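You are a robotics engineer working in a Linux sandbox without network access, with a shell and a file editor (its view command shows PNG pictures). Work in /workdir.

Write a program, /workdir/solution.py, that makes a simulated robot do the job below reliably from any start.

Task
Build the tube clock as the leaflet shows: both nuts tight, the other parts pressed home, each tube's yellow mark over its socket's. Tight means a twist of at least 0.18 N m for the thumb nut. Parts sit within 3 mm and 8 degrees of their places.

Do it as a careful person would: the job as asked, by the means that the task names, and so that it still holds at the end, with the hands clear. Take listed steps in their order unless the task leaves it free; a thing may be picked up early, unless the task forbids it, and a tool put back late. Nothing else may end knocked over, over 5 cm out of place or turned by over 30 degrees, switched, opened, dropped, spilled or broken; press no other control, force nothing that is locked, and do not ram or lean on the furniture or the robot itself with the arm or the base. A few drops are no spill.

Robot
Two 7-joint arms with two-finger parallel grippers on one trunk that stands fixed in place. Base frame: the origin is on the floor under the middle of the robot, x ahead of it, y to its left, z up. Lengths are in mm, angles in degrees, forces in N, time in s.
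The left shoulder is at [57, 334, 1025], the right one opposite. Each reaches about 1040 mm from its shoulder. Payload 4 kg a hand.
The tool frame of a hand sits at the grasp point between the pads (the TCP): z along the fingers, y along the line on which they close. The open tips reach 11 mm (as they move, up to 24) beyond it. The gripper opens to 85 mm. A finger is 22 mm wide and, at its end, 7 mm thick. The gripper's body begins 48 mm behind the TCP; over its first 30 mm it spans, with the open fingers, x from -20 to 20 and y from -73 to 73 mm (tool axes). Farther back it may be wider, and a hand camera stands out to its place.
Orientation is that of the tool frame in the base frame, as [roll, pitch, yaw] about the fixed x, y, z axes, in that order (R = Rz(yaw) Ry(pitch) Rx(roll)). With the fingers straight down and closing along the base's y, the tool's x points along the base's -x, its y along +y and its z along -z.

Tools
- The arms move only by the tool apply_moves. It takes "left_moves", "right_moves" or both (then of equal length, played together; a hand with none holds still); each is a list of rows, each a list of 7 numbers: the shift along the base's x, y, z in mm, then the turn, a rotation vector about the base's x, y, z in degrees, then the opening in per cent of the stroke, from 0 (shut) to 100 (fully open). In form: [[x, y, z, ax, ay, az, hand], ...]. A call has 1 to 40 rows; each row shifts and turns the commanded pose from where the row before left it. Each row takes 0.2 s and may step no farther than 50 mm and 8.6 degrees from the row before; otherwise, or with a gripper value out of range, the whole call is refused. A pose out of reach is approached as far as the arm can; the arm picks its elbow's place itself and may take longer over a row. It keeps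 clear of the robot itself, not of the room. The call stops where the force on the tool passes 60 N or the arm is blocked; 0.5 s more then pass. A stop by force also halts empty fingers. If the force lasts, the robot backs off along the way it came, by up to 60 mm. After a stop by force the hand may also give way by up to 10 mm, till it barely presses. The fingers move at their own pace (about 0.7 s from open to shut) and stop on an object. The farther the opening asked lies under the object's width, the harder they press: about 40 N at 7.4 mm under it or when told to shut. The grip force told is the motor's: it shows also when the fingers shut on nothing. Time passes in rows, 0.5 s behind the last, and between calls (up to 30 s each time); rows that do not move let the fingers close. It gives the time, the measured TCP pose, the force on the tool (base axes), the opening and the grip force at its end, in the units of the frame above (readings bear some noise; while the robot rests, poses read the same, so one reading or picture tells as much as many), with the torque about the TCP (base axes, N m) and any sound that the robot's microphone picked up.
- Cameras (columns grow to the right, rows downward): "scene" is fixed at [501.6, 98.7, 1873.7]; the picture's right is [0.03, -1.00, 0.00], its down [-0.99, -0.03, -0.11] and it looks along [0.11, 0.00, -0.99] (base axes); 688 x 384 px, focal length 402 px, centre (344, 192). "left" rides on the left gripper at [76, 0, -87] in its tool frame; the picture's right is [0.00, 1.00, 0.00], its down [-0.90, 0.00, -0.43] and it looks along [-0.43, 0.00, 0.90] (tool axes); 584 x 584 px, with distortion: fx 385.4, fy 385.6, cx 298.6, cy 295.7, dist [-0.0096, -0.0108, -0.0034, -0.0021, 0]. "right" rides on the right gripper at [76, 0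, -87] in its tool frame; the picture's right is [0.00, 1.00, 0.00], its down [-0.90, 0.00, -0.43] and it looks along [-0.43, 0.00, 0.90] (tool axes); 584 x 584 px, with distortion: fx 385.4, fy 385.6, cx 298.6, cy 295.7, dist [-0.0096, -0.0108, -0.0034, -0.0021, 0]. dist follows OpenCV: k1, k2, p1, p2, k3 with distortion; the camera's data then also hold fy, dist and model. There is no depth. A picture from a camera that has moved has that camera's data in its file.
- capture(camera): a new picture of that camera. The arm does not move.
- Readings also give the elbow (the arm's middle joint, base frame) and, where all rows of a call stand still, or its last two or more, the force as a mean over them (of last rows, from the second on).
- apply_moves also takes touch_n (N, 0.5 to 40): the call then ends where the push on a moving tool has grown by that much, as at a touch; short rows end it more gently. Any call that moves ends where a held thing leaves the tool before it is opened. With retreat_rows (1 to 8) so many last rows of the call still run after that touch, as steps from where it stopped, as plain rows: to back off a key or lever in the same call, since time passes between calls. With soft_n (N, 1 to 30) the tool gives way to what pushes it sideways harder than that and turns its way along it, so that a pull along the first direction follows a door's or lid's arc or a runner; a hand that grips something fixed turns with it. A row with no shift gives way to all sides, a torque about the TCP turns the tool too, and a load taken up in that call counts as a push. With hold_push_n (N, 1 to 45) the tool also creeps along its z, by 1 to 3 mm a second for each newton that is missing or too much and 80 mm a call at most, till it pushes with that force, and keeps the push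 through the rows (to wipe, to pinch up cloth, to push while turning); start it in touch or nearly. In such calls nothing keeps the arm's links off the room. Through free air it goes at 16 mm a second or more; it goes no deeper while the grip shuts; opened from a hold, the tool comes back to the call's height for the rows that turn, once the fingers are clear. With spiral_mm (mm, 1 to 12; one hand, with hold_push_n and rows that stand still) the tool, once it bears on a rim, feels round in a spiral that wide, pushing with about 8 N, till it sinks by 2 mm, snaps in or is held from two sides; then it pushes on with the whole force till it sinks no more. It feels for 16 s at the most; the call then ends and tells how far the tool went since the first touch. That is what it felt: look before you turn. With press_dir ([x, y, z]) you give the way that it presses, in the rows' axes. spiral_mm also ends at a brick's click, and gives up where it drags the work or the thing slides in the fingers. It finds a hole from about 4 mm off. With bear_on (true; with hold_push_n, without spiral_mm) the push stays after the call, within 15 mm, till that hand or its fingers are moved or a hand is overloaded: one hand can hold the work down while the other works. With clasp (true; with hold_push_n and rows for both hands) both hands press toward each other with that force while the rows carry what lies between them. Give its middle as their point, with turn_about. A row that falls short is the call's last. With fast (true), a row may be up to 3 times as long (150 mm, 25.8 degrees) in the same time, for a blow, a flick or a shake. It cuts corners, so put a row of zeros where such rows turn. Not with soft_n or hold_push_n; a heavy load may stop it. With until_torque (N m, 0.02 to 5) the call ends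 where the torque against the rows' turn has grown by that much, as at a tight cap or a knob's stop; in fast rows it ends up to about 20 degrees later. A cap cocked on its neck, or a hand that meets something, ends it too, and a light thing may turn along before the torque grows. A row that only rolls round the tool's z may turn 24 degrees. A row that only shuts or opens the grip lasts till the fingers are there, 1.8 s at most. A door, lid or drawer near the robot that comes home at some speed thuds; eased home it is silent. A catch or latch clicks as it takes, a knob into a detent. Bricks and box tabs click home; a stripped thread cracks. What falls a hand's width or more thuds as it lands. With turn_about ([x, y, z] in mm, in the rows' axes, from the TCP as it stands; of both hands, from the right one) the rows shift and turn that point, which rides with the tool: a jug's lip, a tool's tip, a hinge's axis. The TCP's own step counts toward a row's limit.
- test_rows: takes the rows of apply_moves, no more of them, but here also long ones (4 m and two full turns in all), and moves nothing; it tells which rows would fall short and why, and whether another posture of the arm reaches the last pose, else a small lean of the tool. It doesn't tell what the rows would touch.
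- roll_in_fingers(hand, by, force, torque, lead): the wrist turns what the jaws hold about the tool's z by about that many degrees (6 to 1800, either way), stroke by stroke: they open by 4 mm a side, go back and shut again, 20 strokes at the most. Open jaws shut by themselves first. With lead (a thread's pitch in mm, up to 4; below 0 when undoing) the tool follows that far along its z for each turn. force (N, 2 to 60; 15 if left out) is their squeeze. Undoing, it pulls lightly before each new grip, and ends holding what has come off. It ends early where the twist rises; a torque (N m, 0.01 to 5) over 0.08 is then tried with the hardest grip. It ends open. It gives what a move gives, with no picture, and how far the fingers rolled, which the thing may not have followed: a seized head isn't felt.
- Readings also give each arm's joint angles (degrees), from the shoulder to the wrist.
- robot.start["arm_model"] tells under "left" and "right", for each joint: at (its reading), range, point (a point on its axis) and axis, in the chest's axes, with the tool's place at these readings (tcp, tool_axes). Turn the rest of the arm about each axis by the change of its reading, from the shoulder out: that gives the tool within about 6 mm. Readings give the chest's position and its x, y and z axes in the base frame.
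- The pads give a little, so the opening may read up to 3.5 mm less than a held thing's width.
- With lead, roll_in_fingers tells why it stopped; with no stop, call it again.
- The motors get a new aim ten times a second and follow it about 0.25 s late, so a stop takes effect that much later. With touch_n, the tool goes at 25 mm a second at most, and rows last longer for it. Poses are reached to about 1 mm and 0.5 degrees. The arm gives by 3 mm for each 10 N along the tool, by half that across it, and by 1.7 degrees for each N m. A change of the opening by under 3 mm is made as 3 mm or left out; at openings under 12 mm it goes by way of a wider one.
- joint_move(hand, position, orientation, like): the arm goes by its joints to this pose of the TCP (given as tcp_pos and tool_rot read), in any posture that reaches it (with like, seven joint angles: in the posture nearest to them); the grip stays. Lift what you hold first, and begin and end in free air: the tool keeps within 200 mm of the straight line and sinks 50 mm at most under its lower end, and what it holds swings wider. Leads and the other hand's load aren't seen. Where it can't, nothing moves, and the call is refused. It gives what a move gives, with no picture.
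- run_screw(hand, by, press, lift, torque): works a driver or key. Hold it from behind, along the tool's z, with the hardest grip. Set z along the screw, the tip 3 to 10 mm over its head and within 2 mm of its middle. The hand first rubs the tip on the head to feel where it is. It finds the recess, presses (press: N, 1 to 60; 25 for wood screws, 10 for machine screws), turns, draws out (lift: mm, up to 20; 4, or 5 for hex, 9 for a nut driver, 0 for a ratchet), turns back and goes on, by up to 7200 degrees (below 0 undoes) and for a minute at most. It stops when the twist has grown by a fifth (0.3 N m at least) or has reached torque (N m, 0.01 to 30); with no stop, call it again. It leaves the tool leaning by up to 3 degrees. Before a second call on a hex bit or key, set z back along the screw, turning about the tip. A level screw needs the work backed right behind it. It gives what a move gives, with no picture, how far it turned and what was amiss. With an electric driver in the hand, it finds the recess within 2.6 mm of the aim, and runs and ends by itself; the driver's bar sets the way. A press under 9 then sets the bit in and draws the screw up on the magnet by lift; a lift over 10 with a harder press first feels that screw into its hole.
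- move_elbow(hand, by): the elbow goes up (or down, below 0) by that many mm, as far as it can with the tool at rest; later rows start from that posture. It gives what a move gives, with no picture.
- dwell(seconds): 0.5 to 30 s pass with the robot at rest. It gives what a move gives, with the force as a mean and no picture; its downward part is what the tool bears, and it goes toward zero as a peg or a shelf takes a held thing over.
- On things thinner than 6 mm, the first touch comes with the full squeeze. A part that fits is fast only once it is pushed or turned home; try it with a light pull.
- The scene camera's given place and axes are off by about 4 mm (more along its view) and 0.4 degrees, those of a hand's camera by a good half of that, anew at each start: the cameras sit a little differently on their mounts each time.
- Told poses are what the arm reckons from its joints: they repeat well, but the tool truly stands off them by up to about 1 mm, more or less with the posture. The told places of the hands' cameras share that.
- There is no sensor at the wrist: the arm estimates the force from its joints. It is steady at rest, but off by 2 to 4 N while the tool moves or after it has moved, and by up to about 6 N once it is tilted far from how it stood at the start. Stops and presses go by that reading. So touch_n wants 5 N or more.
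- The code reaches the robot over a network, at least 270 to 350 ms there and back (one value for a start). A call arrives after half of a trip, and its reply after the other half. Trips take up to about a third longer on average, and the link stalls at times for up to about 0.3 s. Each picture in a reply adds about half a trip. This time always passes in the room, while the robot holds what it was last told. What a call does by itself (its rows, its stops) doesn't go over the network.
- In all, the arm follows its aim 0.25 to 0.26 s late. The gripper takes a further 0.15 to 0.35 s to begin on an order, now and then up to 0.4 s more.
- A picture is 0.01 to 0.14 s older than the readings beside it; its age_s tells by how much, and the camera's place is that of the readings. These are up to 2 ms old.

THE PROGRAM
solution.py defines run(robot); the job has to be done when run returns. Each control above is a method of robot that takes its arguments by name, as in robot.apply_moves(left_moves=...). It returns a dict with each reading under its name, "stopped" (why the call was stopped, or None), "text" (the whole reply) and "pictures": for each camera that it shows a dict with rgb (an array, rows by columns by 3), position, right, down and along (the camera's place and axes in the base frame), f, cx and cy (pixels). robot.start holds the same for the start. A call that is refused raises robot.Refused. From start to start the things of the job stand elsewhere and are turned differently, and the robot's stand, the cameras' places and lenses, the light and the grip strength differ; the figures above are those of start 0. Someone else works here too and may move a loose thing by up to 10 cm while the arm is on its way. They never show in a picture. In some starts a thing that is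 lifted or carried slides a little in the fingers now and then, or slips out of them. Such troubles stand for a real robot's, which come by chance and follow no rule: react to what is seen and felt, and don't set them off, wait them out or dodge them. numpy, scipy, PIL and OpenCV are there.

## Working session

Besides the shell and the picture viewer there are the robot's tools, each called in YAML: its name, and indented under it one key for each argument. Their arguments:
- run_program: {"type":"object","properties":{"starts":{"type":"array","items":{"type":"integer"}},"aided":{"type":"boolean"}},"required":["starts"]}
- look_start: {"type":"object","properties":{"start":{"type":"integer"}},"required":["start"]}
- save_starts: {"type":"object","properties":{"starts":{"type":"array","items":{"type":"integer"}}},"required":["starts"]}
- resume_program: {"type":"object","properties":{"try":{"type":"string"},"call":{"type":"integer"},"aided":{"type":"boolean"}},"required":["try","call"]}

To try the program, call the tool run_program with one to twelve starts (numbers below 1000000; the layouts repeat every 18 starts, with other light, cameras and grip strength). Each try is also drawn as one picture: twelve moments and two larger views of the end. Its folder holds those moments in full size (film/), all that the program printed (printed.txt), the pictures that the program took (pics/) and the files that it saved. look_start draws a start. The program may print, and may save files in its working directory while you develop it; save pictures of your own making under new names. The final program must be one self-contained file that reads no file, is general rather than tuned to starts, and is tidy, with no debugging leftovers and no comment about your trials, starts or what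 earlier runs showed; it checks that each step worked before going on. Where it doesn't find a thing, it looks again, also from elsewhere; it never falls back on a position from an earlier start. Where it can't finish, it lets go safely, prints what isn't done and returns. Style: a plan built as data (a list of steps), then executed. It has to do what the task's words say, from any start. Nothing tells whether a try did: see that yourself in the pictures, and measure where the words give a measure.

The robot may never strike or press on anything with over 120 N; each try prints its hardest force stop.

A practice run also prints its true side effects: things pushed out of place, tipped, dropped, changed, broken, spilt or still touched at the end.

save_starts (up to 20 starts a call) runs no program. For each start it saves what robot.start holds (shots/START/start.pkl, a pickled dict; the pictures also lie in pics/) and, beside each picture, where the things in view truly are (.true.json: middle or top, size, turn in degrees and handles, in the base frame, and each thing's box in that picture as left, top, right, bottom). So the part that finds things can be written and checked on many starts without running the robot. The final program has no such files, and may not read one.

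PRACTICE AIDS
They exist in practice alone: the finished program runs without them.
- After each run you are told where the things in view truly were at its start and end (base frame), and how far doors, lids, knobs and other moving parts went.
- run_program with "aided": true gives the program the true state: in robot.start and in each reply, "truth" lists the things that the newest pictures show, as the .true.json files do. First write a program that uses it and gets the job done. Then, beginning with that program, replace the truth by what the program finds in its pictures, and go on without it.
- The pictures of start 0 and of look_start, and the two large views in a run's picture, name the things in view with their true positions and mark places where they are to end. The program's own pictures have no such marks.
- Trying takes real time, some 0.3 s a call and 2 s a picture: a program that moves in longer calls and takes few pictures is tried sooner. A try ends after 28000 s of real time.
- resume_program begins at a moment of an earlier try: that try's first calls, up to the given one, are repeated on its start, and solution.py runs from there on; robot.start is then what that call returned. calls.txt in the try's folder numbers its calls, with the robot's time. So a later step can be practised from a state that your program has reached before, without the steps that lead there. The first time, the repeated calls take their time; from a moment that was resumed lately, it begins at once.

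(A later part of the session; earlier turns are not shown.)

```bash
cd /workdir; cat dev/src/g_find.py dev/src/i_world.py
```

```text
# ---------------------------------------------------------------- finding things

CELL, LEVEL_PLATE = 2.0, 0.9
COUNTS = {"base": 1, "plate": 1, "rack": 2, "lamp": 2, "tube": 6, "driver": 1, "power": 1, "timer": 1, "knob": 2, "nut": 2}
KEY_COLOURS = {"base": ["white"], "plate": ["brass"], "rack": ["black"], "lamp": ["orange"], "tube": ["black"],
               "driver": ["green"], "power": ["red", "yellow"], "timer": ["navy"], "nut": ["silver"],
               "knob": ["black", "yellow"]}
SPIN_STEPS = {"driver": 180, "power": 180, "timer": 90, "tube": 15, "base": 180}


def attitudes(kind):
    """The ways in which a thing of this kind can lie, as poses."""
    upright, flipped, on_side = np.eye(4), turn("x", 180), turn("x", 90)
    if kind in MODULES:
        ways = [(upright, 20), (flipped, 20), (turn("x", 100), 20), (turn("x", -100), 20)]
        ways += [(turn("y", 90), 30), (turn("y", -90), 30)]
        ways += [(turn(axis, lean), 30) for axis in "xy" for lean in (-32, 32)]
    elif kind == "tube":
        ways = [(on_side @ turn("z", roll), 12) for roll in (90, 180, 270)] + [(turn("x", lean), 12) for lean in (76, 104)]
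        ways += [(upright, 360), (turn("x", 13), 45), (turn("x", 26), 24), (turn("x", 42), 18), (turn("x", 59), 15)]
    elif kind in ("nut", "knob"):
        ways = [(upright, 360), (flipped, 360), (turn("x", 28), 45), (turn("x", 56), 30), (on_side, 30)]
    elif kind == "lamp":
        ways = [(upright, 360), (on_side, 15)]
    else:
        ways = [(upright, 6)]
    return np.array([turn("z", yaw) @ way for way, step in ways for yaw in range(0, 360, step)])


class Bench:
    """The work top: the mat, and a map of the heights of all that stands on it."""

    def __init__(self, views):
        self.grid = np.stack(np.meshgrid(*(np.arange(*span, CELL) for span in BENCH), indexing="ij"), -1)
        blue = ndimage.binary_opening(self.evidence(views, "mat", MAT_Z) > 0.2, iterations=4)
        patches = ndimage.label(blue)[0]
        blue &= np.bincount(patches.ravel())[patches] > 500
        if not blue.any():
            raise Trouble("the mat isn't in view")
        corners = cv2.boxPoints(cv2.minAreaRect(self.grid[blue].astype(np.float32)))
        self.mat = Solid([(*corner, z) for corner in corners for z in (MAT_Z - MAT_THICKNESS, MAT_Z)], "mat")
        self.on_table, self.misled = self.grid[..., 0] > corners[:, 0].min() - 12, []
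        self.ground = self.with_things(np.full(blue.shape, MAT_Z - MAT_THICKNESS), [(Shape([self.mat]), np.eye(4))])

    def lookups(self, views, material, z):
        """For each view and cell, how much the colour seen at height z speaks for the material (nan if unseen)."""
        points = np.dstack([self.grid, np.broadcast_to(z, self.grid.shape[:2])])
        for view in views:
            u, v = np.moveaxis(np.clip(view.pixel(points) + 0.5, 0, np.array(view.size) - 1).astype(int), -1, 0)
            yield np.where(view.bins[v, u] >= 0, EVIDENCE[NAMES.index(material)][view.bins[v, u]], np.nan)

    def evidence(self, views, material, z):
        seen = np.array(list(self.lookups(views, material, z)))
        return np.nansum(seen, 0) / np.maximum(np.isfinite(seen).sum(0), 1)

    def cells(self, points):
        index = np.rint((points[..., :2] - BENCH[:, 0]) / CELL).astype(int)
        return tuple(np.moveaxis(np.clip(index, 0, np.array(self.grid.shape[:2]) - 1), -1, 0))

    def with_things(self, heights, things):
        """The map of heights with these shapes standing in it."""
        heights = heights.copy()
        for shape, T in things:
            for solid in shape.solids:
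                (i0, i1), (j0, j1) = self.cells(np.array([put(T, solid.points).min(0), put(T, solid.points).max(0)]))
                patch = heights[i0:i1 + 1, j0:j1 + 1]
                above = np.c_[self.grid[i0:i1 + 1, j0:j1 + 1].reshape(-1, 2), np.full(patch.size, 2000.0)]
                np.maximum(patch, 2000 - solid.entry(put(inv(T), above), -T[None, 2, :3]).reshape(patch.shape), out=patch)
        return heights

    def footprint(self, things, margin):
        taken = self.with_things(np.zeros(self.ground.shape), things) > 0
        return ndimage.distance_transform_edt(~taken, CELL) <= margin if taken.any() else taken

    def occupied(self, views):
        """The cells that show something other than the mat or the table."""
        return (self.evidence(views, "ground", self.ground + 9) < 0) & self.on_table

    def clutter(self, views, things):
        """The things that aren't known, as two maps of heights: all that is left when the lines of sight to the ground
        are cut away, and what of it stands alone and tall, be it partly clear."""
        heights = np.where(sum(np.isfinite(seen) for seen in self.lookups(views, "ground", self.ground)), 0, 110.0)
        views, front = [copy.copy(view) for view in views], self.grid[self.on_table, 0].min()
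        for view in views:
            known = np.any([view.covered(shape, T) for shape, T in things], 0)
            floor = view.on_level(np.indices(view.size).T.reshape(-1, 2), MAT_Z)[:, 0].reshape(known.shape) < front + 8
            view.bins = np.where(ndimage.maximum_filter(known, 7) | floor | ~view.free, -1, view.colours)
        solid, filled = self.on_table.copy(), 0
        for rise in range(4, 110, 6):
            seen = np.array(list(self.lookups(views, "ground", self.ground + rise)))
            against = ndimage.uniform_filter(np.nan_to_num(seen, nan=-0.3), (1, 3, 3)).max(0)
            level = (against < 0.2) & np.isfinite(seen).any(0)
            solid &= ndimage.binary_opening(level, iterations=2)
            heights[solid], filled = rise + 3, filled + level
        (groups, count), posts = ndimage.label(ndimage.binary_dilation(filled > 6, iterations=4)), np.zeros(heights.shape)
        for group in (groups == n + 1 for n in range(count)):
            core = group & ndimage.binary_opening(filled > 11)
            if group.sum() < 1500 and core.sum() > 70:
                posts[ndimage.distance_transform_edt(~core, CELL) < 9] = 110
        return self.ground + np.array([np.maximum(heights, posts), posts]) * self.on_table

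    def around(self, point, radius):
        return (np.linalg.norm(self.grid - point[:2], axis=2) < radius) & self.on_table

    def lying(self, shape, way, places, rest):
        """For each of the places, the pose in which the shape rests there in this attitude."""
        poses, under = np.tile(way, (len(places), 1, 1)), put(way, shape.hull)
        poses[:, :2, 3] = places - put(way, shape.centre)[:2]
        poses[:, 2, 3] = (rest[self.cells(poses[:, None, :3, 3] + under)] - under[:, 2]).max(1)
        return poses

    def traced(self, kind, views, place, rest):
        """Poses near the place that are found by edges alone, as a mirroring thing needs it."""
        shape, trials = SHAPES[kind], []
        leans = [turn("z", yaw) @ turn("x", lean) for lean in (25, 42, 58, 90) for yaw in range(0, 360, 24)]
        places = place + lattice(*[np.arange(-7, 7.1, 1.0)] * 2)
        for way in (np.eye(4), turn("x", 180), *leans):
            poses = self.lying(shape, way, places, rest)
            T = poses[len(poses) // 2]
            shifts = poses[:, :3, 3] - T[:3, 3]
            strength = sum((edge_sweep(shape, T, view, shifts) for view in showing(views, shape, T)[-3:]), 0 * shifts[:, 0])
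            T = poses[strength.argmax()]
            trials.append((strength.max() * (1 + 0.15 * T[2, 2] + 0.2 * hallmark(kind, T, showing(views, shape, T))), T))
        prior = firmness([2, 2, 2, 6, 6, 6])
        return [fit_edges(shape, T, showing(views, shape, T), prior, (4, 3, 2, 2), 1.0)[0]
                for strength, T in sorted(trials, key=lambda trial: -trial[0])[:6] if strength]

    def candidates(self, kind, views, where, rest, count):
        """The likeliest poses of things of this kind that lie in the cells 'where' on the heights 'rest'."""
        shape, turns = SHAPES[kind], attitudes(kind)
        keyed = np.max([self.evidence(views, material, rest + 9) for material in KEY_COLOURS[kind]], 0) > 0.2
        where = where & (ndimage.distance_transform_edt(~keyed, CELL) < 0.7 * shape.radius - 5)
        step = 2 if shape.radius < 50 else 4
        places = self.grid[::step, ::step][where[::step, ::step]]
        if not len(places):
            return []
        scores, found = np.array([LOOKS[kind].scores(self.lying(shape, way, places, rest), views, 1.5) for way in turns]), []
        if kind == "tube":
            scores[np.outer(turns[:, 2, 2] > 0.4, rest[self.cells(places)] < MAT_Z + 20)] = -1
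        while len(found) < count and scores.max() > 0.1:
            place = places[scores.max(0).argmax()]
            near = np.linalg.norm(places - place, axis=1) < min(0.8 * shape.radius, 25)
            here, fits = np.where(near, scores, -1), []
            while len(fits) < 3 and here.max() > max(0.1, scores.max() - 0.15):
                a, k = np.unravel_index(here.argmax(), here.shape)
                T = self.lying(shape, turns[a], places[[k]], rest)[0]
                fits.append(settle(kind, T, views, 3, 15 if shape.radius < 25 else 8))
                here[turns[:, :3, 2] @ turns[a, :3, 2] > 0.9] = -1
            fits += self.traced(kind, views, place, rest) if kind == "nut" else []
            fits += tumbled(T, views) if kind == "plate" and not found and merit(kind, fits[0], views) < LEVEL_PLATE else []
            found.append(max(((T, merit(kind, T, views) - self.oddness(kind, T, rest)) for T in fits), key=lambda fit: fit[1]))
            scores[:, near] = -1
        return sorted(found, key=lambda fit: -fit[1])

    def oddness(self, kind, T, rest):
        """What speaks against a pose: that it floats or is sunk, isn't upright, or has misled before."""
        under = put(T, SHAPES[kind].hull)
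        floating = abs((under[:, 2] - rest[self.cells(under)]).min())
        misled = sum(other == kind and np.linalg.norm(place - middle(kind, T)) < 12 for other, place in self.misled)
        return np.clip(0.03 * (floating - 2), 0, 0.15) + 0.05 * (kind != "tube" and T[2, 2] < 0.97) + 0.2 * misled

    def search(self, kind, views, where, rest, count):
        """Leads to so many things of this kind and to some runners-up, each a pose and how sure it is."""
        found = []
        for T, sureness in self.candidates(kind, views, where, rest, 24 if kind == "nut" else 2 * count + 8):
            if all(np.linalg.norm(middle(kind, T) - middle(kind, P)) > 0.55 * SHAPES[kind].radius for P, _ in found):
                if len(found) < count and sureness > 0.6:
                    explain(views, SHAPES[kind], T)
                found.append((T, sureness))
        return found


def middle(kind, T):
    return put(T, SHAPES[kind].centre)


def showing(views, shape, T):
    points = put(T, shape.centre + np.vstack([share * (shape.hull - shape.centre) for share in (0.4, 0.7, 1)]))
    return [view for view in views if view.shows(view.pixel(points)).mean() > 0.25]


def best_spin(kind, T, views, rim=1.0):
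    """Of the poses that differ from T by a turn about the part's own z, the one that the colours bear out best."""
    spins = np.array([T @ turn("z", spin) for spin in range(0, 360, SPIN_STEPS.get(kind, 360))])
    return spins[(LOOKS[kind].scores(spins, views, rim) + 0.01 * (np.arange(len(spins)) == 0)).argmax()]


def settle(kind, T, views, mm, degrees):
    """The pose of a lying thing that is known to within about so many mm and degrees."""
    big, views = SHAPES[kind].radius > 50, showing(views, SHAPES[kind], T)
    if not views:
        return T
    lean = 0.2 + 3 * (kind == "plate" and T[2, 2] < 0.9995)
    spread = np.array([mm, mm, mm, lean, lean, degrees / 3] if big else [mm, mm, mm, degrees, degrees, degrees])
    T, _ = LOOKS[kind].climb(T, views, spread)
    T, _ = LOOKS[kind].climb(best_spin(kind, T, views), views, spread / 2, rounds=4)
    T, _ = fit_edges(SHAPES[kind], T, views, firmness(spread / 2), (4, 3, 2, 2), 1.5 if big else 1.0)
    if kind == "plate":
        slides = np.arange(-110, 110, 0.5)[:, None] * T[:3, 0]
        T = shift(*slides[sum(edge_sweep(PLATE_HOLES, T, view, slides, 0.7) for view in views).argmax()]) @ T
        T, _ = fit_edges(SHAPES[kind], T, views, firmness(spread / 2), (3, 2, 2), 1.5)
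    return T


def tumbled(T, views):
    """Poses near T for a plate that doesn't lie level on its supports."""
    shape, views, trials = SHAPES["plate"], showing(views, SHAPES["plate"], T), []
    for rise, pitch, roll in lattice((-8, 15, 45), (-13, -2, 2, 13), range(-60, 61, 30)) if views else ():
        pose = shift(z=rise) @ T @ turn("y", pitch) @ turn("x", roll)
        pose, _ = LOOKS["plate"].climb(pose, views, (20, 8, 10, 12, 5, 3), 10, 250, axes=T)
        pose, _ = fit_edges(shape, pose, views, firmness([6, 6, 6, 10, 4, 3], T), (10, 7, 5, 3, 2), 3.0)
        trials.append((merit("plate", pose, views), pose))
    return [settle("plate", pose, views, 3, 8) for _, pose in sorted(trials, key=lambda trial: -trial[0])[:4]]


def support(kind, T, views, rim, screens=()):
    """How well the pictures' colours, and how well their edges, bear out a thing at this pose."""
    views = showing(views, SHAPES[kind], T)
    if not views:
        return np.array([-1.0, 0.0])
    _, miss, weight = map(np.concatenate, zip(*(edge_terms(SHAPES[kind], T, view, 2, 1.5, screens) for view in views)))
    return np.array([LOOKS[kind].scores(T[None], views, rim)[0], ((np.abs(miss) < 1) * weight).sum() / (len(miss) + 10)])


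def likeness(kind, T, views, rim, screens=()):
    """The support by colours and edges as one figure; rim weighs the ground around the thing."""
    return support(kind, T, views, rim, screens) @ ((0.5, 1) if kind == "nut" else (1, 0.5))


def hallmark(kind, T, views):
    """How clearly the pictures show the dark bore of a nut, or the two white discs of a tube, at this pose (0 to 1)."""
    def shades(view, radii, zs, angles):
        arcs = [[(r * np.cos(a), r * np.sin(a), z) for a in np.radians(angles)] for r in radii for z in zs]
        uv = view.pixel(put(T, arcs))
        return np.log(sample(view.smooth, uv).mean(-1) + 10) + (0 if view.shows(uv).mean() > 0.8 else np.nan)
    contrasts = []
    for view in views:
        eye = put(inv(T), view.eye)
        if kind == "nut" and abs(unit(eye)[2]) > 0.3:
            face, bore = (shades(view, radii, [15 * (eye[2] > 0)], ALL_ROUND) for radii in ((5, 6), (0.8, 1.6, 2.4)))
            contrasts.append(np.percentile(face, 10) - np.percentile(bore, 25))
        for z in DISC_ZS if kind == "tube" else ():
            near = np.degrees(np.arctan2(eye[1], eye[0])) + np.arange(-45, 46, 10)
            rim = shades(view, [7.9], z + np.arange(-1, 1.1, 0.5), near).max(0)
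            beside = shades(view, [7.9], z - np.sign(eye[2] - z) * np.array([2.5, 3.5]), near).mean(0)
            contrasts.append(np.percentile(rim - beside, 30))
    contrasts = np.clip(np.array(contrasts)[np.isfinite(contrasts)] / 0.6, 0, 1)
    return contrasts.mean() if len(contrasts) else 0.1


def merit(kind, T, views):
    """How sure it is that a loose thing has this pose."""
    return likeness(kind, T, views, 2.5) + (0.35 * hallmark(kind, T, views) - 0.22 if kind in ("nut", "tube") else 0)


def explain(views, shape, T):
    """Marks the pixels that a known thing accounts for, so that they speak for nothing else."""
    for colour in {solid.colour for solid in shape.solids} - {"clear"}:
        piece = Shape([solid for solid in shape.solids if solid.colour == colour])
        for view in (view for view in views if view.shows(view.pixel(put(T, piece.corners))).any()):
            mask = cv2.dilate(view.covered(piece, T).astype(np.uint8), np.ones((3, 3))) > 0
            mask[mask] = (EVIDENCE[NAMES.index(colour)][view.bins[mask]] > 0) & (view.bins[mask] >= 0)
            view.bins[mask] = EXPLAINED


def mark_areas(T, view, spins):
    """For each turn of a tube about its axis, the area (square mm) in the picture that speaks for its yellow mark."""
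    face, areas = lattice(np.arange(-2.8, 2.9, 0.4), (-10.55, -10.2), np.arange(10.7, 16.4, 0.4)), []
    eye = put(inv(T), view.eye)
    for spin in spins:
        points = put(turn("z", spin), face)
        sight = unit((eye - points)[:, :2])
        ahead, beside = (points[:, :2] * sight).sum(1), points[:, 0] * sight[:, 1] - points[:, 1] * sight[:, 0]
        uv = np.rint(view.pixel(put(T, points[(ahead > 0) | (np.abs(beside) > 10.1)]))).astype(int)
        uv = uv[view.shows(uv)]
        areas.append(EVIDENCE[NAMES.index("yellow")][view.colours.take(np.unique(uv @ (1, view.size[0])))].sum())
    return np.array(areas) * (np.linalg.norm(eye) / view.K[0, 0]) ** 2


def spun(T, views, hints=0.0):
    """A tube's pose, turned about its axis to where its mark shows, or else is likeliest to hide; the area that shows of
    the mark; and the hints for the next look: what speaks against each further turn."""
    spins, areas = (np.arange(0, 360, 1.5) + 180) % 360 - 180, 0
    ring = put(T, [put(turn("z", spin), MARK.centre) for spin in spins])
    for view in views:
        seen = mark_areas(T, view, spins)
        screened = ndimage.maximum_filter1d(hidden(ring, view.eye, view.screens), 21, mode="wrap")
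        areas += np.maximum(seen, 0) + 0.4 * np.minimum(seen + 8, 0) * ~screened
    areas = ndimage.uniform_filter1d(areas, 3, mode="wrap")
    odds = areas + hints
    k = (odds - np.abs(spins) / 30).argmax()
    if areas[k] < 4 and abs(spins[k]) > 10:
        k = ndimage.gaussian_filter1d(odds, 10, mode="wrap").argmax()
    return T @ turn("z", spins[k]), areas[k], np.maximum(np.roll(odds, -k) - odds.max(), -8)


def slid(kind, shape, T, tool, views):
    """The likeliest poses of a part that may have slid or swung between the pads."""
    slides = lattice(np.arange(-10, 10.1), [0], np.arange(-10, 14.1))
    shifts, trials = slides @ tool[:3, :3].T, []
    for swing in range(-36, 37, 3):
        poses = np.tile(tool @ turn("y", swing) @ inv(tool) @ T, (len(shifts), 1, 1))
        scores = np.mean([edge_sweep(shape, poses[0], view, shifts, 2.0) for view in views], 0) / 8
        poses[:, :3, 3] += shifts
        scores += LOOKS[kind].scores(poses, views, 0.3) - np.linalg.norm(slides, axis=1) / 400 - abs(swing) / 1200
        trials.append((scores.max(), poses[scores.argmax()]))
    return [pose for _, pose in sorted(trials, key=lambda trial: -trial[0])[:3]]


def held_pose(kind, T, tool, views, hints):
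    """The pose of a part that is thought to lie at T between the pads, how well it is borne out, and the new hints."""
    shape, paired = BARE_TUBE if kind == "tube" else SHAPES[kind], len(views) > 1
    sight = axes_zy(middle(kind, T) - views[0].eye, tool[:3, 1])
    prior = firmness([2, 0.4, 2, 0.5, 3, 0.5], tool) if paired else firmness([2, 0.3, 0.15, 0.3, 0.3, 0.3], sight)
    if kind == "plate":
        prior += firmness([99, 99, 99, 0.02, 99, 0.05], T)

    def fitted(T, hints=hints):
        T, _ = fit_edges(shape, T, views, prior, (6, 4, 3, 2, 2), 0.7)
        if kind == "tube":
            T, area, hints = spun(T, views, hints)
            if area > 8:
                loose = np.linalg.inv(prior) + 9 * np.outer(*[np.r_[0, 0, 0, T[:3, 2]]] * 2)
                T, _ = fit_edges(SHAPES[kind], T, views, np.linalg.inv(loose), (2, 2, 2), 0.7)
        return T, support(kind, T, views, 0.3) @ (0.25, 1), hints
    kept = fitted(T)
    other = max(map(fitted, slid(kind, shape, T, tool, views)), key=lambda fit: fit[1])
    return other if other[1] > kept[1] + (0.04 if paired else 0.2) else kept
# ---------------------------------------------------------------- what is known of the bench

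SEEN, CLEAR = 0.5, 0.68


class Thing:
    def __init__(self, kind, pose, sureness=1.0):
        self.kind, self.pose, self.sureness, self.clearest, self.hints = kind, pose, sureness, sureness, 0.0

    @property
    def shape(self):
        return SHAPES[self.kind]

    def near(self, T):
        return np.linalg.norm((T[:3, 3] - middle(self.kind, self.pose))[:2]) < 55


class World:
    """Where the base, the plate's supports, the seated parts and the loose things are."""

    def __init__(self):
        self.bench, self.base, self.supports, self.clutter, self.posts = None, None, None, None, None
        self.loose, self.seated, self.fast, self.bumps, self.misses = [], {}, set(), [], []
        self.rebuild()

    def assembly(self, but=None):
        """The shape of the base with the parts that sit in it, leaving out that of one step."""
        return Shape(BASE.solids + [solid.moved(shift(*step.place) @ spin, step.fit == "press")
                                    for step, spin in self.seated.items() if step != but for solid in SHAPES[step.kind].solids])

    def rebuild(self):
        SHAPES["base"] = self.assembly()
        LOOKS["base"] = Looks(SHAPES["base"])

    def things(self, *but):
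        return [(thing.shape, thing.pose) for thing in (self.base, *self.loose) if thing not in but]

    def seat(self, step):
        return self.base.pose @ shift(*step.place)

    def near_base(self, thing, margin):
        return (np.abs(put(inv(self.base.pose), middle(thing.kind, thing.pose))[:2]) - BASE_HALF < margin).all()

    def strays(self, kind):
        """The loose things of this kind that lie on the base."""
        return [thing for thing in self.loose if thing.kind == kind and self.near_base(thing, 0)]

    def fixed(self, thing):
        """Notes that a thing doesn't come away: if it stands in a seat of its kind, it is pressed home there."""
        for step in PLAN:
            if (step.kind, step.fit) == (thing.kind, "press") and step not in self.seated:
                spin = turn("z", heading(inv(self.seat(step)) @ thing.pose))
                if small(gap(self.seat(step) @ spin, thing.pose), 3, 8):
                    self.seated[step] = spin if thing.kind in ROUND else np.eye(4)
                    self.fast.add(step)
                    return self.rebuild()
        self.loose.append(thing)

    def on_stud(self, thing):
        places = [self.seat(step)[:3, 3] for step in PLAN if step.fit == "screw"]
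        return any(np.linalg.norm((thing.pose[:3, 3] - place) / (4, 4, 14)) < 1 for place in places)

    def room(self, *but, step=None, after=()):
        """The free space, leaving out some loose things and what a step's part is to cover; now or after some steps."""
        coming = [(SHAPES[other.kind], self.seat(other)) for other in after if other.kind]
        known = self.bench.with_things(self.bench.ground, self.things(*but) + self.bumps + coming)
        if step:
            seat = self.seat(step)
            known = np.minimum(known, np.where(self.bench.footprint([(SHAPES[step.kind], seat)], 0), seat[2, 3], np.inf))
        return Room(known, self.clutter, self.posts, self.misses)

    def rest(self, kind):
        """The heights that a thing of this kind may lie on."""
        if kind in ("base", "rack", "plate"):
            return self.bench.ground + (PLATE_SUPPORT if kind == "plate" else 0)
        under = [(thing.shape, shift(z=-RACK_HOLES * (kind == "lamp" and thing.kind == "rack")) @ thing.pose)
                 for thing in (self.base, *self.loose) if thing.kind in ("base", "plate", "rack")]
        return ndimage.grey_opening(self.bench.with_things(self.bench.ground, under), 8)

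    def rested(self, kind, T, views):
        """The pose drawn onto the ground, if the thing lies flat on level ground."""
        shape = SHAPES[kind]
        under = self.rest(kind)[self.bench.cells(put(T, shape.centre + 0.7 * (shape.hull - shape.centre)))]
        axis = T[:3, 2] * (1, 1, 0) if kind == "tube" else UP * np.sign(T[2, 2])
        slant = 20 if kind in ROUND else -1 if kind in MODULES and T[2, 2] < 0 else 2 if kind == "plate" else 7
        under -= PLATE_SUPPORT * (kind == "plate" and T[2, 3] < under[0] - PLATE_SUPPORT / 2)
        if np.ptp(under) > 1 or angle(T[:3, 2], axis) > slant or abs(put(T, shape.hull)[:, 2].min() - under[0]) > 4:
            return T
        level = turn(np.cross(T[:3, 2], axis), angle(T[:3, 2], axis))
        flat = shift(*middle(kind, T)) @ level @ shift(*-middle(kind, T)) @ T
        flat[2, 3] += under[0] - put(flat, shape.corners)[:, 2].min()
        spin = np.outer(*[np.r_[0, 0, 0, flat[:3, 2]]] * 2)
        prior = np.linalg.inv(np.diag([9, 9, 0.1, 0.1, 0.1, 16]) + 25 * spin)
        return fit_edges(shape, flat, views, prior, (5, 4, 3, 2, 2), 1.0)[0]

    def take_stock(self, views, wanted):
        """Finds the base and so many loose things of each kind in pictures of the whole bench."""
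        bench = self.bench = self.bench or Bench(views)
        near, self.loose = bench.footprint([(Shape([bench.mat]), np.eye(4))], 130) & bench.on_table, []
        for kind, count in wanted.items():
            occupied, bulky = bench.occupied(views), SHAPES[kind].radius > 50
            where = near & ndimage.binary_dilation(occupied, iterations=3)
            if not bulky:
                deep = ndimage.distance_transform_edt(ndimage.binary_closing(occupied), CELL) > 21
                where = near & (ndimage.distance_transform_edt(~deep, CELL) > 10)
            leads = bench.search(kind, views, where, self.rest(kind), count)[:count] if count else []
            if kind == "base" and not (leads and leads[0][1] > 0.5):
                raise Trouble("the clock's base isn't in view")
            found = [Thing(kind, T, sureness) for T, sureness in leads if sureness > SEEN - 0.08]
            if kind == "base":
                self.base = found[0]
            else:
                self.loose += found
            for thing in found:
                thing.pose = self.facing(kind, thing.pose)
                explain(views, thing.shape, thing.pose)
                if kind == "plate" and self.supports is None:
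                    self.supports = shift(*thing.pose[:2, 3], MAT_Z) @ turn("z", heading(thing.pose))
                if kind in ("base", "plate") or kind == "knob" and thing.sureness > 0.7:
                    near &= ~bench.footprint([(thing.shape, thing.pose)], 2)
        self.clutter, self.posts = bench.clutter(views, self.things())

    def locate(self, thing, views, radius):
        """Looks for a loose thing within the radius of where it was; tells how sure the find is."""
        kind, plain, views = thing.kind, views, [copy.copy(view) for view in views]
        for view in views:
            view.bins = view.bins.copy()
        for shape, T in self.things(thing):
            explain(views, shape, T)
        for view, original in zip(views, plain) if thing in self.strays(kind) and thing.pose[2, 3] > MAT_Z + 25 else ():
            view.bins = np.where(view.covered(thing.shape, thing.pose), original.bins, view.bins)
        T = settle(kind, thing.pose, views, 2.5, 8)
        fits = [(T, merit(kind, T, views) - self.bench.oddness(kind, T, self.rest(kind)) + 0.03)]
        where = self.bench.around(middle(kind, thing.pose), radius)
        fits += self.bench.candidates(kind, views, where, self.rest(kind), 1 if radius < 20 else 10)
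        others = [middle(kind, other.pose) for other in self.loose if other.kind == kind and other is not thing]
        fits = [fit for fit in fits if all(np.linalg.norm(middle(kind, fit[0]) - p) > 14 for p in others)] or fits
        T = self.rested(kind, max(fits, key=lambda fit: fit[1])[0], views)
        if kind == "tube":
            T, _, thing.hints = spun(T, views)
        sureness = merit(kind, T, views[-1:])
        thing.clearest = max(sureness, thing.clearest * (radius < 20))
        return self.facing(kind, T), sureness

    def doubt(self, thing):
        """Notes that a thing is to be looked for; and, if it never showed clearly, that its place may mislead."""
        if thing.clearest < CLEAR:
            self.bench.misled.append((thing.kind, middle(thing.kind, thing.pose)))
        thing.sureness = 0.0

    def facing(self, kind, T):
        """The pose; for the plate, whose ends are alike, the one that is nearer to its pose in the clock."""
        return T @ turn("z", 180 * (kind == "plate" and T[:3, 0] @ self.base.pose[:3, 0] < 0))
```

```bash
cd /workdir; cat dev/src/j_job.py
```

```text
# ---------------------------------------------------------------- doing the job

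HOVER, PINCH_PRESS, BASE_PLAY, DOWN = 45.0, 2.8, 40.0, [0, 0, -1]
NUT_TORQUE, HEMMED_IN, ATTEMPTS = 0.27, 16.0, 12
SURVEY = {"right": (-60, -220, -380, -530), "left": (70, 230, 390, 550)}


class Job:
    def __init__(self, robot):
        self.world, self.arms = World(), [Arm(robot, "left"), Arm(robot, "right")]
        for arm, partner in zip(self.arms, self.arms[::-1]):
            arm.partner = partner

    # ------------------------------------------------------------ getting about

    def outline(self, arm):
        """Points on the hand and on what it holds."""
        points = [*hand_points(round(max(arm.opening, arm.width)))]
        if arm.part:
            low, high = arm.part.shape.corners.min(0), arm.part.shape.corners.max(0)
            points.append(put(arm.grasp, skin((low + high) / 2, (high - low) / 2, 15)))
        return np.vstack(points)

    def path(self, arm, goal):
        """Poses up, across and down to the goal, no higher than they must be; and whether they keep off the other hand."""
        def apart(poses):
            return hands_apart(arm.partner.pose, arm.partner.width, np.array(poses), max(arm.opening, arm.width)).min()
        step, points, least = 28 if arm.part else ROW_MM, self.outline(arm), min(apart([arm.pose, goal]), 30) - 4
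        room, poses = self.world.room() if self.world.base else None, None
        for level in np.arange(min(arm.pose[2, 3], goal[2, 3]), 1100, 15).tolist() + [1100]:
            start = arm.within_reach(raised(arm.pose, level))
            across = [arm.within_reach(T) for T in (start, *arm.wound(start, raised(goal, level), step))]
            if level == 1100 or room is None or room.headroom(np.array(across), points, 22).min() > 12:
                up = between(arm.pose, start, 20) if not small(gap(arm.pose, start), 1, 1) else []
                down = between(across[-1], goal, 20) if not small(gap(across[-1], goal), 0.1, 0.1) else []
                poses = up + across[0 if up else 1:] + (across[-1:] + down if down else [])
                if apart(poses) > least:
                    return poses, True
        return poses, False

    def travel(self, arm, goal):
        """Takes the hand to the goal; by way of its berth if its posture doesn't let it go straight."""
        for again in (False, True):
            arrived = arm.follow(self.path(arm, goal)[0])
            self.check_hold(arm)
            if arrived:
                return
            if again or arm.stopped:
                arm.balked.append(goal)
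            if arm.stopped:
                raise Trouble(f"the {arm.name} arm was stopped on its way: {arm.stopped}")
            arm.go(arm.within_reach(raised(arm.pose, SWING_LEVEL)))
            arm.swing(arm.berth)
            if goal is arm.berth:
                return self.check_hold(arm)
        raise Trouble(f"the {arm.name} arm can't get there")

    def park(self, arm):
        if not arm.parked():
            self.travel(arm, arm.berth)
        if np.abs(arm.posture(arm.berth)[0] - arm.joints).max() > 130:
            arm.swing(arm.berth)

    def clear_over(self, arm, T):
        """The pose, raised until the hand is well clear of all things, and within reach."""
        lack = 8 - self.world.room().headroom(T[None], self.outline(arm), 8)[0]
        return arm.within_reach(shift(z=max(lack, 0)) @ T)

    def gripping(self, arm, width):
        return width - 4.5 < arm.width < width + 3

    def lose(self, kind, T, why):
        """Notes that a part has got away near this pose, to be looked for."""
        self.world.loose.append(Thing(kind, shift(z=MAT_Z - T[2, 3]) @ T, 0.0))
        raise Trouble(why)

    def check_hold(self, arm):
        if arm.part and not self.gripping(arm, arm.held):
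            kind, arm.part = arm.part.kind, None
            arm.stay(4)
            self.lose(kind, arm.measured @ arm.grasp, f"the {kind} isn't in the {arm.name} hand as it should be")

    # ------------------------------------------------------------ looking

    def survey(self):
        """Looks over the whole bench with both hands."""
        views, tool = [], downward(0, 10)
        for arm in self.arms[::-1]:
            self.park(arm.partner)
            self.park(arm)
            arm.opening, pictures = 0 if arm.part else STROKE, []
            for x, y in [(580, y) for y in SURVEY[arm.name][::-1]] + [(770, y) for y in SURVEY[arm.name]]:
                self.travel(arm, shift(*(x, y, 1060) - (tool @ MOUNT)[:3, 3]) @ tool)
                pictures.append(arm.picture())
            if arm.mount is MOUNT:
                arm.calibrate(pictures)
            views += [arm.view(picture) for picture in pictures]
        taken = collections.Counter(part.kind for part in (*self.world.seated, *(arm.part for arm in self.arms)) if part)
        self.world.take_stock(views, {kind: count - taken[kind] for kind, count in COUNTS.items()})

    def seek(self, thing, radius=135):
        """Looks from above for a thing; tells whether it was found within the radius of its last place."""
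        place, views = middle(thing.kind, thing.pose), []
        arm = min(self.arms, key=lambda arm: (arm.part is not None, -arm.side * place[1]))
        self.park(arm.partner)
        arm.opening = STROKE
        for aside in (-45, 45):
            tool = downward(0, 20)
            eye = (max(place[0] - 20, 500), place[1] + aside, 1010 + 50 * (thing.kind == "base"))
            self.travel(arm, self.clear_over(arm, shift(*eye - (tool @ MOUNT)[:3, 3]) @ tool))
            views.append(arm.look())
        thing.pose, thing.sureness = self.world.locate(thing, views, radius)
        return thing.sureness > SEEN

    def see_grasp(self, arm, *views):
        """Measures how the part lies between the fingers, from the hand's own picture and maybe one by the other hand."""
        for view in views[1:]:
            view.screens.append((hand_hull(arm.width), views[0].tool))
        T, sureness, arm.part.hints = held_pose(arm.part.kind, views[0].tool @ arm.grasp, views[0].tool, views, arm.part.hints)
        arm.grasp = inv(views[0].tool) @ T
        return sureness

    def see_base(self, arm, view):
        """Measures where the base stands."""
        base, offsets = self.world.base, lattice(*[np.arange(-6, 6.1, 0.75)] * 2, [0])
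        screens = [(arm.part.shape, view.tool @ arm.grasp)] if arm.part else []
        T = shift(*base.pose[:2, 3], MAT_Z) @ turn("z", heading(base.pose))
        T[:3, 3] += offsets[(edge_sweep(base.shape, T, view, offsets) - 0.01 * (offsets ** 2).sum(1)).argmax()]
        T, met = fit_edges(base.shape, T, [view], firmness([3, 3, 0.1, 0.02, 0.02, 1]), (6, 4, 3, 2, 2), 1.0, screens)
        if met < 0.35:
            base.sureness = 0.0
            raise Trouble("the base isn't where it was")
        base.pose = T
        return met

    def post_watch(self, arm, step, T, tools):
        """Brings the other hand to where it sees the step's part at T; tells whether there is such a place."""
        watcher, world = arm.partner, self.world
        watcher.opening = STROKE
        base = world.assembly(step), world.base.pose
        for place in vantages(watcher, step.kind, T, tools, arm.held, base, world.room())[:6]:
            poses, clear = self.path(watcher, place)
            if clear:
                watcher.follow(poses)
                return small(gap(watcher.measured, place), 30, 10)
        return False

    def views_of_seat(self, arm, step, T, watched):
        """The hand's picture of the step's part at T, and the watching hand's, which is set right by the base's edges."""
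        base, views = self.world.base, [arm.look()]
        self.see_base(arm, views[0])
        hand = hand_hull(arm.width), arm.pose
        if watched and not arm.partner.parked():
            view = arm.partner.look()
            seen, met = fit_edges(base.shape, base.pose, [view], firmness([1.5] * 3 + [0.25] * 3), (7, 5, 3, 2, 2), 1.0,
                                  [hand, (SHAPES[step.kind], T)][:1 + bool(arm.part)])
            view.T = base.pose @ inv(seen) @ view.T
            for shape, pose in (hand, (self.world.assembly(step), base.pose)):
                view.screen(shape, pose, middle(step.kind, T))
            views += [view] if met > 0.3 else []
        return views

    # ------------------------------------------------------------ picking up

    def fetch(self, route, things=()):
        """Picks up one of these things, or else any loose part of the route's kind; gives the arm that holds it."""
        world = self.world
        things = things or world.strays(route.kind) or [thing for thing in world.loose if thing.kind == route.kind]
        ways = [(route.pick(thing.pose, world.room(thing)), thing) for thing in things]
        if not ways:
            raise Trouble(f"no {route.kind} is to be seen")
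        pick, thing = min(ways, key=lambda way: min(way[0].cost, 99) + 20 * max(0.8 - way[1].sureness, 0))
        views, thing.sureness, balky = [], 0.0, thing.kind != "plate" and sum(map(thing.near, world.misses)) > 1
        for looks in range(7):
            if not pick.arm or balky and not looks:
                pick, views = self.free(thing, route, balky or looks > 2), []
            arm, width, last = pick.arm, route.holds.widths[pick.hold], pick
            self.park(arm.partner)
            arm.opening = min(width + 45, STROKE)
            aside = shift(*-40 * pick.tool[:3, 0] * (1, 1, 0) + 50 * UP) if not views else np.eye(4)
            self.travel(arm, self.clear_over(arm, aside @ shift(z=HOVER) @ pick.tool))
            views.append(arm.look())
            thing.pose, thing.sureness = world.locate(thing, views[-3:], 8)
            if thing.sureness < SEEN:
                world.doubt(thing)
                raise Trouble(f"the {route.kind} isn't where it was")
            pick = route.pick(thing.pose, world.room(thing), last.tool, 0.5 * max(looks, 1))
            if len(views) > 1 and pick.arm is arm and small(gap(last.tool, pick.tool), 15, 20):
                return self.take(pick, thing, route.holds)
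        raise Trouble(f"the {route.kind} can't be made out")

    def free(self, thing, route, doubtful):
        """Pushes a part into the open if a close look shows it hemmed in, or if that is in doubt; gives the way to pick it."""
        for pushes in range(3):
            if not self.seek(thing):
                thing.sureness = 0.0
                raise Trouble(f"the {thing.kind} isn't where it was")
            room = self.world.room(thing)
            pick = route.pick(thing.pose, room)
            push = (not pick.arm or doubtful and not pushes) and shove(route, thing.pose, room, self.world.bench)
            if not push and pick.arm:
                return pick
            if not push:
                break
            arm, start, end = push
            self.park(arm.partner)
            arm.opening = 0
            self.travel(arm, self.clear_over(arm, shift(z=25) @ start))
            self.reach_down(arm, start, thing)
            arm.go(end, 5, touch_n=10)
            self.world.misses.clear()
            thing.pose = shift(*(arm.pose - start)[:2, 3]) @ thing.pose
            arm.go(shift(*4 * unit(start[:3, 3] - end[:3, 3])) @ arm.pose, 4)
            arm.go(self.clear_over(arm, shift(z=HOVER) @ arm.pose), 10)
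        raise Trouble(f"the {thing.kind} lies where the fingers can't get at it")

    def reach_down(self, arm, tool, thing):
        """Lowers the fingers gently to the pose. If they meet something, it is noted for the next try."""
        if arm.go(tool, 5, touch_n=8):
            return
        if small(gap(arm.measured, tool), 3, 3):
            arm.go(shift(z=1.2) @ arm.pose, 2)
        elif not arm.go(tool, 3, touch_n=8) and not small(gap(arm.measured, tool), 3, 3):
            tips = Shape([box(8, about(side * (arm.width / 2 + 3.5), 2.5), (-1, 1), "black") for side in (-1, 1)])
            self.world.bumps.append((tips, arm.measured @ shift(z=tip_depth(arm.width))))
            self.world.misses.append(tool)
            arm.go(shift(z=30) @ arm.pose, 15)
            thing.sureness = 0.0
            raise Trouble(f"something is in the way of the fingers at the {thing.kind}")

    def take(self, pick, thing, holds):
        arm, world, stray = pick.arm, self.world, thing in self.world.strays(thing.kind)
        arm.opening = min(holds.widths[pick.hold] + pick.gape, STROKE)
        arm.go(self.clear_over(arm, shift(z=25) @ pick.tool), 15)
        self.reach_down(arm, pick.tool, thing)
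        if holds.flaws[pick.hold] >= SHAKY:
            arm.go(shift(z=-PINCH_PRESS) @ pick.tool, 1)
        if thing.kind == "nut" and world.on_stud(thing):
            self.unscrew(arm)
        arm.grip(0)
        world.loose.remove(thing)
        if thing.kind == "plate":
            under = world.bench.footprint([(thing.shape, world.supports)], 0)
            world.clutter[under] = np.maximum(world.clutter[under], MAT_Z + PLATE_SUPPORT)
        arm.part, arm.held, arm.flaw = thing, holds.widths[pick.hold], holds.flaws[pick.hold]
        deeper = min(gap(arm.measured, pick.tool)[:3] @ pick.tool[:3, 2], 3)
        arm.grasp, start = shift(z=deeper) @ inv(pick.tool) @ thing.pose, arm.pose
        if not self.gripping(arm, arm.held):
            self.let_go(arm, pick.gape)
            world.doubt(thing)
            world.misses.append(pick.tool)
            self.lose(thing.kind, thing.pose, f"the fingers missed the {thing.kind}")
        lifted = arm.go(arm.within_reach(shift(z=30) @ start), 8, **{"touch_n": 7} if stray else {})
        if not lifted and self.gripping(arm, arm.held):
            arm.go(start, 3)
            self.let_go(arm, pick.gape)
            world.fixed(thing)
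            raise Trouble(f"the {thing.kind} doesn't come away")
        world.misses = [miss for miss in world.misses if not thing.near(miss)]
        self.check_hold(arm)
        self.see_grasp(arm, arm.look())
        return arm

    def let_go(self, arm, gape):
        """Opens the fingers a little and lifts them off the part."""
        arm.part = None
        arm.grip(max(arm.held + gape, arm.width + 4))
        arm.go(self.clear_over(arm, shift(z=25) @ arm.pose), 8)

    # ------------------------------------------------------------ changing the hold

    def hand_over(self, giver, route, hold):
        """Passes the part to the other hand, unless it turns out to lie otherwise than thought; gives the arm that has it."""
        taker, part, planned = giver.partner, giver.part, giver.grasp
        tool, width = route.holds.tools[hold], route.holds.widths[hold]
        place = meeting(giver, part.kind, (inv(planned), tool), (giver.held, width), self.world.room())
        self.park(taker)
        self.travel(giver, place @ inv(planned))
        taker.opening = width + 40
        self.travel(taker, place @ tool @ shift(z=-110))
        taker.go(place @ tool @ shift(z=-50), 20)
< truncated lines 282-312 >
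... attitude, and be taken again by the arm that needs it."""
        world, part = self.world, arm.part
        room, grid = world.room(), world.bench.grid[::12, ::12].reshape(-1, 2)
        free = ndimage.distance_transform_edt(np.abs(room.maps["all"] - MAT_Z) < 2, CELL)[::12, ::12].ravel()
        way = shift(*-middle(part.kind, way)[:2]) @ way
        far = np.linalg.norm(grid - (arm.pose[:2, 3] + (580, arm.side * 150)) / 2, axis=1) / 200 + np.maximum(60 - free, 0) / 8
        if route:
            above = np.array([shift(*place, MAT_Z + 20) @ downward() for place in grid])
            strains = {other: np.minimum(other.strain(above, 2), 6) for other in self.arms}
            far += strains[arm] + np.min([strains[other] + min(route.upright[other], 20) for other in self.arms], 0)
        spots = best(np.where(free > min(part.shape.radius, 40) + 10, far, np.inf), 30)
        poses = np.array([shift(*grid[k], MAT_Z) @ turn("z", yaw) @ way for k in spots for yaw in ALL_ROUND]).reshape(-1, 4, 4)
        tools = shift(z=2) @ poses @ inv(arm.grasp)
        cost = np.repeat(far[spots], len(ALL_ROUND)) + np.abs(arm.posture(tools)[0][:, 6] - arm.joints[6]) / 900
        cost += reach_cost(arm, room, tools, np.full(len(poses), arm.held), GAPE, 60)
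        some = best(cost, 8)
        if not len(some):
            raise Trouble(f"there is no place to lay the {part.kind} down")
        return poses[min(some, key=lambda k: cost[k] + (min(route.pick(poses[k], room).cost, 99) if route else 0))]

    def lay_down(self, arm, way, route=None):
        """Lays the held part on the mat in this attitude, or the plate back on its supports; gives the thing."""
        part = arm.part
        spot = self.world.supports @ way if part.kind == "plate" else self.free_spot(arm, way, route)
        self.park(arm.partner)
        self.travel(arm, shift(z=15) @ spot @ inv(arm.grasp))
        self.see_grasp(arm, arm.look())
        arm.go(shift(z=6) @ spot @ inv(arm.grasp), 6, touch_n=8)
        arm.go(shift(z=-4) @ spot @ inv(arm.grasp), 1.5, touch_n=5)
        self.check_hold(arm)
        part.pose = spot
        self.world.loose.append(part)
        self.let_go(arm, 68 - arm.held if part.kind == "plate" else RELEASE + 3)
        return part

    # ------------------------------------------------------------ seating

    def height(self, arm, step):
        """How far the held part is above its seat."""
        return (inv(self.world.seat(step)) @ arm.measured @ arm.grasp)[2, 3]

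    def enter(self, arm, step, spin):
        """Brings the part by sight into the mouth of its seat; tells whether the other hand is watching."""
        def part(height, twist=0):
            return self.world.seat(step) @ shift(z=step.entry + height) @ spin @ turn("z", twist)

        def tool(height, twist=0):
            return part(height, twist) @ inv(arm.grasp)
        planned, stops = tool(0), [10, 4]
        self.park(arm.partner)
        self.travel(arm, self.clear_over(arm, tool(20)))
        watched = self.post_watch(arm, step, part(6), [tool(6), tool(-step.entry), arm.pose])
        for twist in (0, 6, -6) if step.kind == "tube" else (0, 0, 0):
            for stop in stops + [4, 4]:
                views = self.views_of_seat(arm, step, arm.pose @ arm.grasp, watched)
                self.check_hold(arm)
                self.see_grasp(arm, *views)
                if not small(gap(planned, tool(0)), 14, 12):
                    raise Trouble(f"the {step.kind} has shifted in the fingers")
                if small(gap(arm.pose, tool(4, twist)), 2, 1.5):
                    break
                arm.go(tool(stop, twist), 6, touch_n=10)
                self.check_hold(arm)
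            over, arm.snapped, stops = tool(2, twist), False, [4]
            arm.follow(between(arm.pose, over, 1.5) + between(over, tool(-step.entry - 4, twist), 1), touch_n=7)
            print("touch", gap(self.world.seat(step) @ spin, arm.measured @ arm.grasp).round(1))
            if self.height(arm, step) > step.catch + 2 and not arm.snapped:
                arm.stay(2, hold_push_n=10, press_dir=DOWN, spiral_mm=2)
                print("spiral", gap(self.world.seat(step) @ spin, arm.measured @ arm.grasp).round(1))
            self.check_hold(arm)
            if self.height(arm, step) < (step.entry if arm.snapped else step.catch + min((step.entry - step.catch) / 2, 3.5)):
                return watched
            arm.go(shift(z=step.entry + 14 - self.height(arm, step)) @ arm.pose, 3)
        raise Trouble(f"the {step.kind} doesn't go in")

    def press(self, arm, step):
        """Pushes the held part until it snaps home; tells whether it did."""
        if not arm.snapped:
            arm.stay(4, hold_push_n=32, press_dir=DOWN)
            print("pushed", self.height(arm, step).round(1))
        return arm.snapped

    def press_on_top(self, arm, step):
        """Pushes a part home on its top with the shut fingers; tells whether it snapped, or (a round one) was down already."""
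        world, arm.opening, arm.snapped = self.world, 0, False
        corners = SHAPES[step.kind].corners
        top = put(world.seat(step), (0, 0, corners[:, 2].max() + tip_depth(0)))
        tools = np.array([shift(*top) @ downward(yaw, lean) for yaw in ALL_ROUND for lean in (0, 7, -7, 14, -14)])
        cost = reach_cost(arm, world.room(step=step), tools, np.zeros(len(tools)), 0, 20)
        tool = tools[(cost + np.linalg.norm(tools[:, :3, :3] - arm.pose[:3, :3], axis=(1, 2))).argmin()]
        self.travel(arm, shift(z=step.entry + 6) @ tool)
        felt = not arm.go(shift(z=-12) @ tool, 1, touch_n=7)
        if felt:
            arm.stay(5, hold_push_n=38, press_dir=DOWN)
        down = felt and step.kind not in MODULES and abs(arm.measured[2, 3] - tool[2, 3]) < 3
        arm.go(shift(z=40) @ arm.pose, 8)
        arm.grip(40)
        arm.pose = arm.measured
        return arm.snapped or down

    def lay(self, arm, step):
        """Beds the plate on its posts, and draws the base nearer by it if a nut would be out of reach."""
        arm.stay(3, hold_push_n=8, press_dir=DOWN)
        if self.height(arm, step) > 2:
            arm.go(shift(z=step.entry + 10) @ arm.pose, 3)
            raise Trouble("the plate doesn't lie on its posts")
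        base = self.world.base
        limit, arm.pose = base.pose[0, 3] - BASE_PLAY, shift(z=-2) @ arm.pose
        for wanted in (12, 17, 17):
            nuts = np.array([self.world.seat(step) @ shift(z=35) @ downward() for step in PLAN if step.fit == "screw"])
            spare = np.max([arm.posture(nuts)[1] for arm in self.arms], 0).min()
            if spare > wanted or base.pose[0, 3] < limit + 4:
                break
            self.park(arm.partner)
            start = arm.measured
            arm.go(shift(-min(24 - spare, base.pose[0, 3] - limit), 0, start[2, 3] - arm.pose[2, 3]) @ arm.pose, 2)
            base.pose[:2, 3] += (arm.measured - start)[:2, 3]
        arm.go(arm.measured, 2)
        return True

    def roll(self, arm, **how):
        """Turns a nut on its stud for a while, with open fingers set well down round it; gives the degrees turned."""
        if arm.width > NUT_WIDTH + 4:
            level = MAT_Z + PLATE_TOP + 5 + tip_depth(NUT_WIDTH)
            arm.opening = arm.width
            arm.go(shift(z=level - arm.pose[2, 3]) @ arm.pose, 2, touch_n=10)
        turned = arm.command("roll_in_fingers", force=20, **how)["fingers rolled"]
        print("rolled", turned, (arm.pose[2, 3] - tip_depth(NUT_WIDTH) - MAT_Z - PLATE_TOP).round(1))
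        return turned

    def unscrew(self, arm):
        """Turns a nut off its stud."""
        self.park(arm.partner)
        arm.command("roll_in_fingers", by=-90, force=45)
        for _ in range(5):
            self.roll(arm, by=-1800, lead=-1.0)
            if arm.stopped:
                return

    def screw(self, arm, step):
        """Runs the nut down its stud, then tightens it; tells whether it got tight, and not before it was down."""
        self.park(arm.partner)
        turned = 0
        for _ in range(7):
            turned += self.roll(arm, by=1800, lead=1.0, torque=NUT_TORQUE)
            if arm.stopped:
                slipped = re.search(r"at about ([\d.]+) N m", arm.stopped)
                if "torque asked for" in arm.stopped or slipped and float(slipped[1]) > 0.8 * NUT_TORQUE:
                    return turned > 1200
                if not slipped:
                    break
        return False

    def sits(self, arm, step, watched):
        """Whether the pictures show the step's part in its place, and a tube with its mark to the front."""
        world, spin = self.world, self.world.seated[step]
        views = self.views_of_seat(arm, step, world.seat(step) @ spin, watched)
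        T, screens = world.seat(step) @ spin, [(world.assembly(step), world.base.pose)]
        seen, _ = fit_edges(SHAPES[step.kind], T, views, firmness([1, 1, 1.5, 1, 1, 1]), (5, 4, 3, 2, 2), 0.7, screens)
        sureness = likeness(step.kind, seen, views, 0.3, screens)
        print("confirm", gap(T, seen).round(1), round(sureness, 2), *([gap(T, spun(seen, views)[0])[5].round(), spun(seen, views)[1].round()] if step.kind == "tube" else []), step in world.fast)
        if step.kind == "tube":
            marked, area, _ = spun(seen, views)
            if area < 6 or not small(gap(T, marked), 3, 30):
                return False
        return sureness > (0.1 if step in world.fast else 0.5 if step.kind == "nut" else 0.25) and small(gap(T, seen), 3, 8)

    def confirm(self, arm, step, watched=None):
        """Checks that the step's part sits: from where the hands are, then from other sides. If not, it counts as loose."""
        if watched is not None and self.sits(arm, step, watched):
            return
        for arm in (arm, arm.partner):
            self.park(arm.partner)
            if self.post_watch(arm.partner, step, self.world.seat(step), [arm.partner.pose]) and self.sits(arm, step, False):
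                return
        self.unseat(step, f"the {step.kind} isn't in its place")

    def unseat(self, step, why):
        T = self.world.seat(step) @ self.world.seated.pop(step)
        self.world.fast.discard(step)
        self.world.rebuild()
        self.world.loose.append(Thing(step.kind, T, 0.0))
        raise Trouble(why)

    def route(self, step, laid=0, early=False):
        world = self.world
        room = world.room(*world.strays(step.kind), step=step)
        return Route(self.arms, step.kind, world.seat(step), room, world.supports, laid, early)

    def bring(self, step, early=()):
        """Gets a part of the step's kind into a hold from which it can be seated; gives the arm and the part's turn.
        One of the things to be taken early is only laid down in the open."""
        laid, route = 0, self.route(step, early=bool(early))
        for _ in range(8):
            arm = next((arm for arm in self.arms if arm.part), None) or self.fetch(route, early)
            move, detail = route.next_move(arm, inv(arm.grasp), arm.held, arm.flaw)
            if move == "seat":
                return arm, detail
            if move == "pass":
                self.hand_over(arm, route, detail)
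            else:
                laid += 1
                route = self.route(step, laid)
                self.seek(self.lay_down(arm, detail, route))
                if early:
                    return None
        raise Trouble(f"no hold was found in which to seat the {step.kind}")

    def make_way(self, step):
        """Lays those parts out in the open that the growing clock would hem in."""
        world, last = self.world, {later.kind: later for later in PLAN[PLAN.index(step) + 2:]}
        for arm in (arm for arm in self.arms if arm.part):
            self.bring(last[arm.part.kind], [arm.part])
        for thing in [thing for thing in world.loose if thing.kind in last and world.near_base(thing, 110)]:
            route, before = self.route(last[thing.kind]), PLAN[:PLAN.index(last[thing.kind])]
            now, then = (route.pick(thing.pose, world.room(thing, after=steps)).cost for steps in ((), before))
            print("way", thing.kind, middle(thing.kind, thing.pose).round(), round(now, 1), round(then, 1))
            if then > now + HEMMED_IN:
                self.bring(last[thing.kind], [thing])

    def install(self, step):
        """Seats a part of the step's kind, makes it fast and checks it."""
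        world = self.world
        arm, watched = min(self.arms, key=lambda arm: -arm.side * world.seat(step)[1, 3]), None
        if step not in world.seated:
            arm, spin = self.bring(step)
            watched = self.enter(arm, step, spin)
            if getattr(self, step.fit)(arm, step):
                world.fast.add(step)
            world.seated[step] = spin
            world.rebuild()
            self.let_go(arm, RELEASE)
        self.confirm(arm, step, watched)
        if step not in world.fast:
            self.park(arm.partner)
            if step.fit != "press" or not self.press_on_top(arm, step):
                self.unseat(step, f"the {step.kind} isn't fast")
            world.fast.add(step)
            self.confirm(arm, step)
        self.park(arm.partner)

    def recover(self, step):
        """Takes the empty hands out of the way and finds again what has got away."""
        for arm in (arm for arm in self.arms if not arm.part):
            arm.go(self.clear_over(arm, shift(z=10) @ arm.pose), 10)
            arm.opening = STROKE
        for arm in sorted(self.arms, key=lambda arm: -tilt(arm.pose)):
            if not arm.part:
                self.park(arm)
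        world = self.world
        lost = [thing for thing in (world.base, *world.loose) if not thing.sureness]
        at_hand = [thing.kind for thing in (*world.loose, *(arm.part for arm in self.arms)) if thing]
        if step.kind and step not in world.seated and step.kind not in at_hand or not all(self.seek(thing) for thing in lost):
            self.survey()

    def carry_out(self, step):
        """Does a step of the plan, trying again after each trouble."""
        troubled = False
        for _ in range(ATTEMPTS):
            try:
                if not self.world.base:
                    self.survey()
                elif troubled:
                    self.recover(step)
                return self.install(step) if step.kind else self.make_way(step)
            except SETBACKS as trouble:
                print(f"{self.arms[0].time:.0f} s, {step.name}: {trouble}")
                troubled = True
        raise Trouble(f"the step '{step.name}' failed {ATTEMPTS} times")

    def finish(self):
        """Lays down what a hand still holds and takes both hands clear."""
        for arm in 2 * sorted(self.arms, key=lambda arm: arm.part is not None):
            with contextlib.suppress(*SETBACKS):
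                if arm.part:
                    self.lay_down(arm, anyhow(arm))
                self.park(arm)
```

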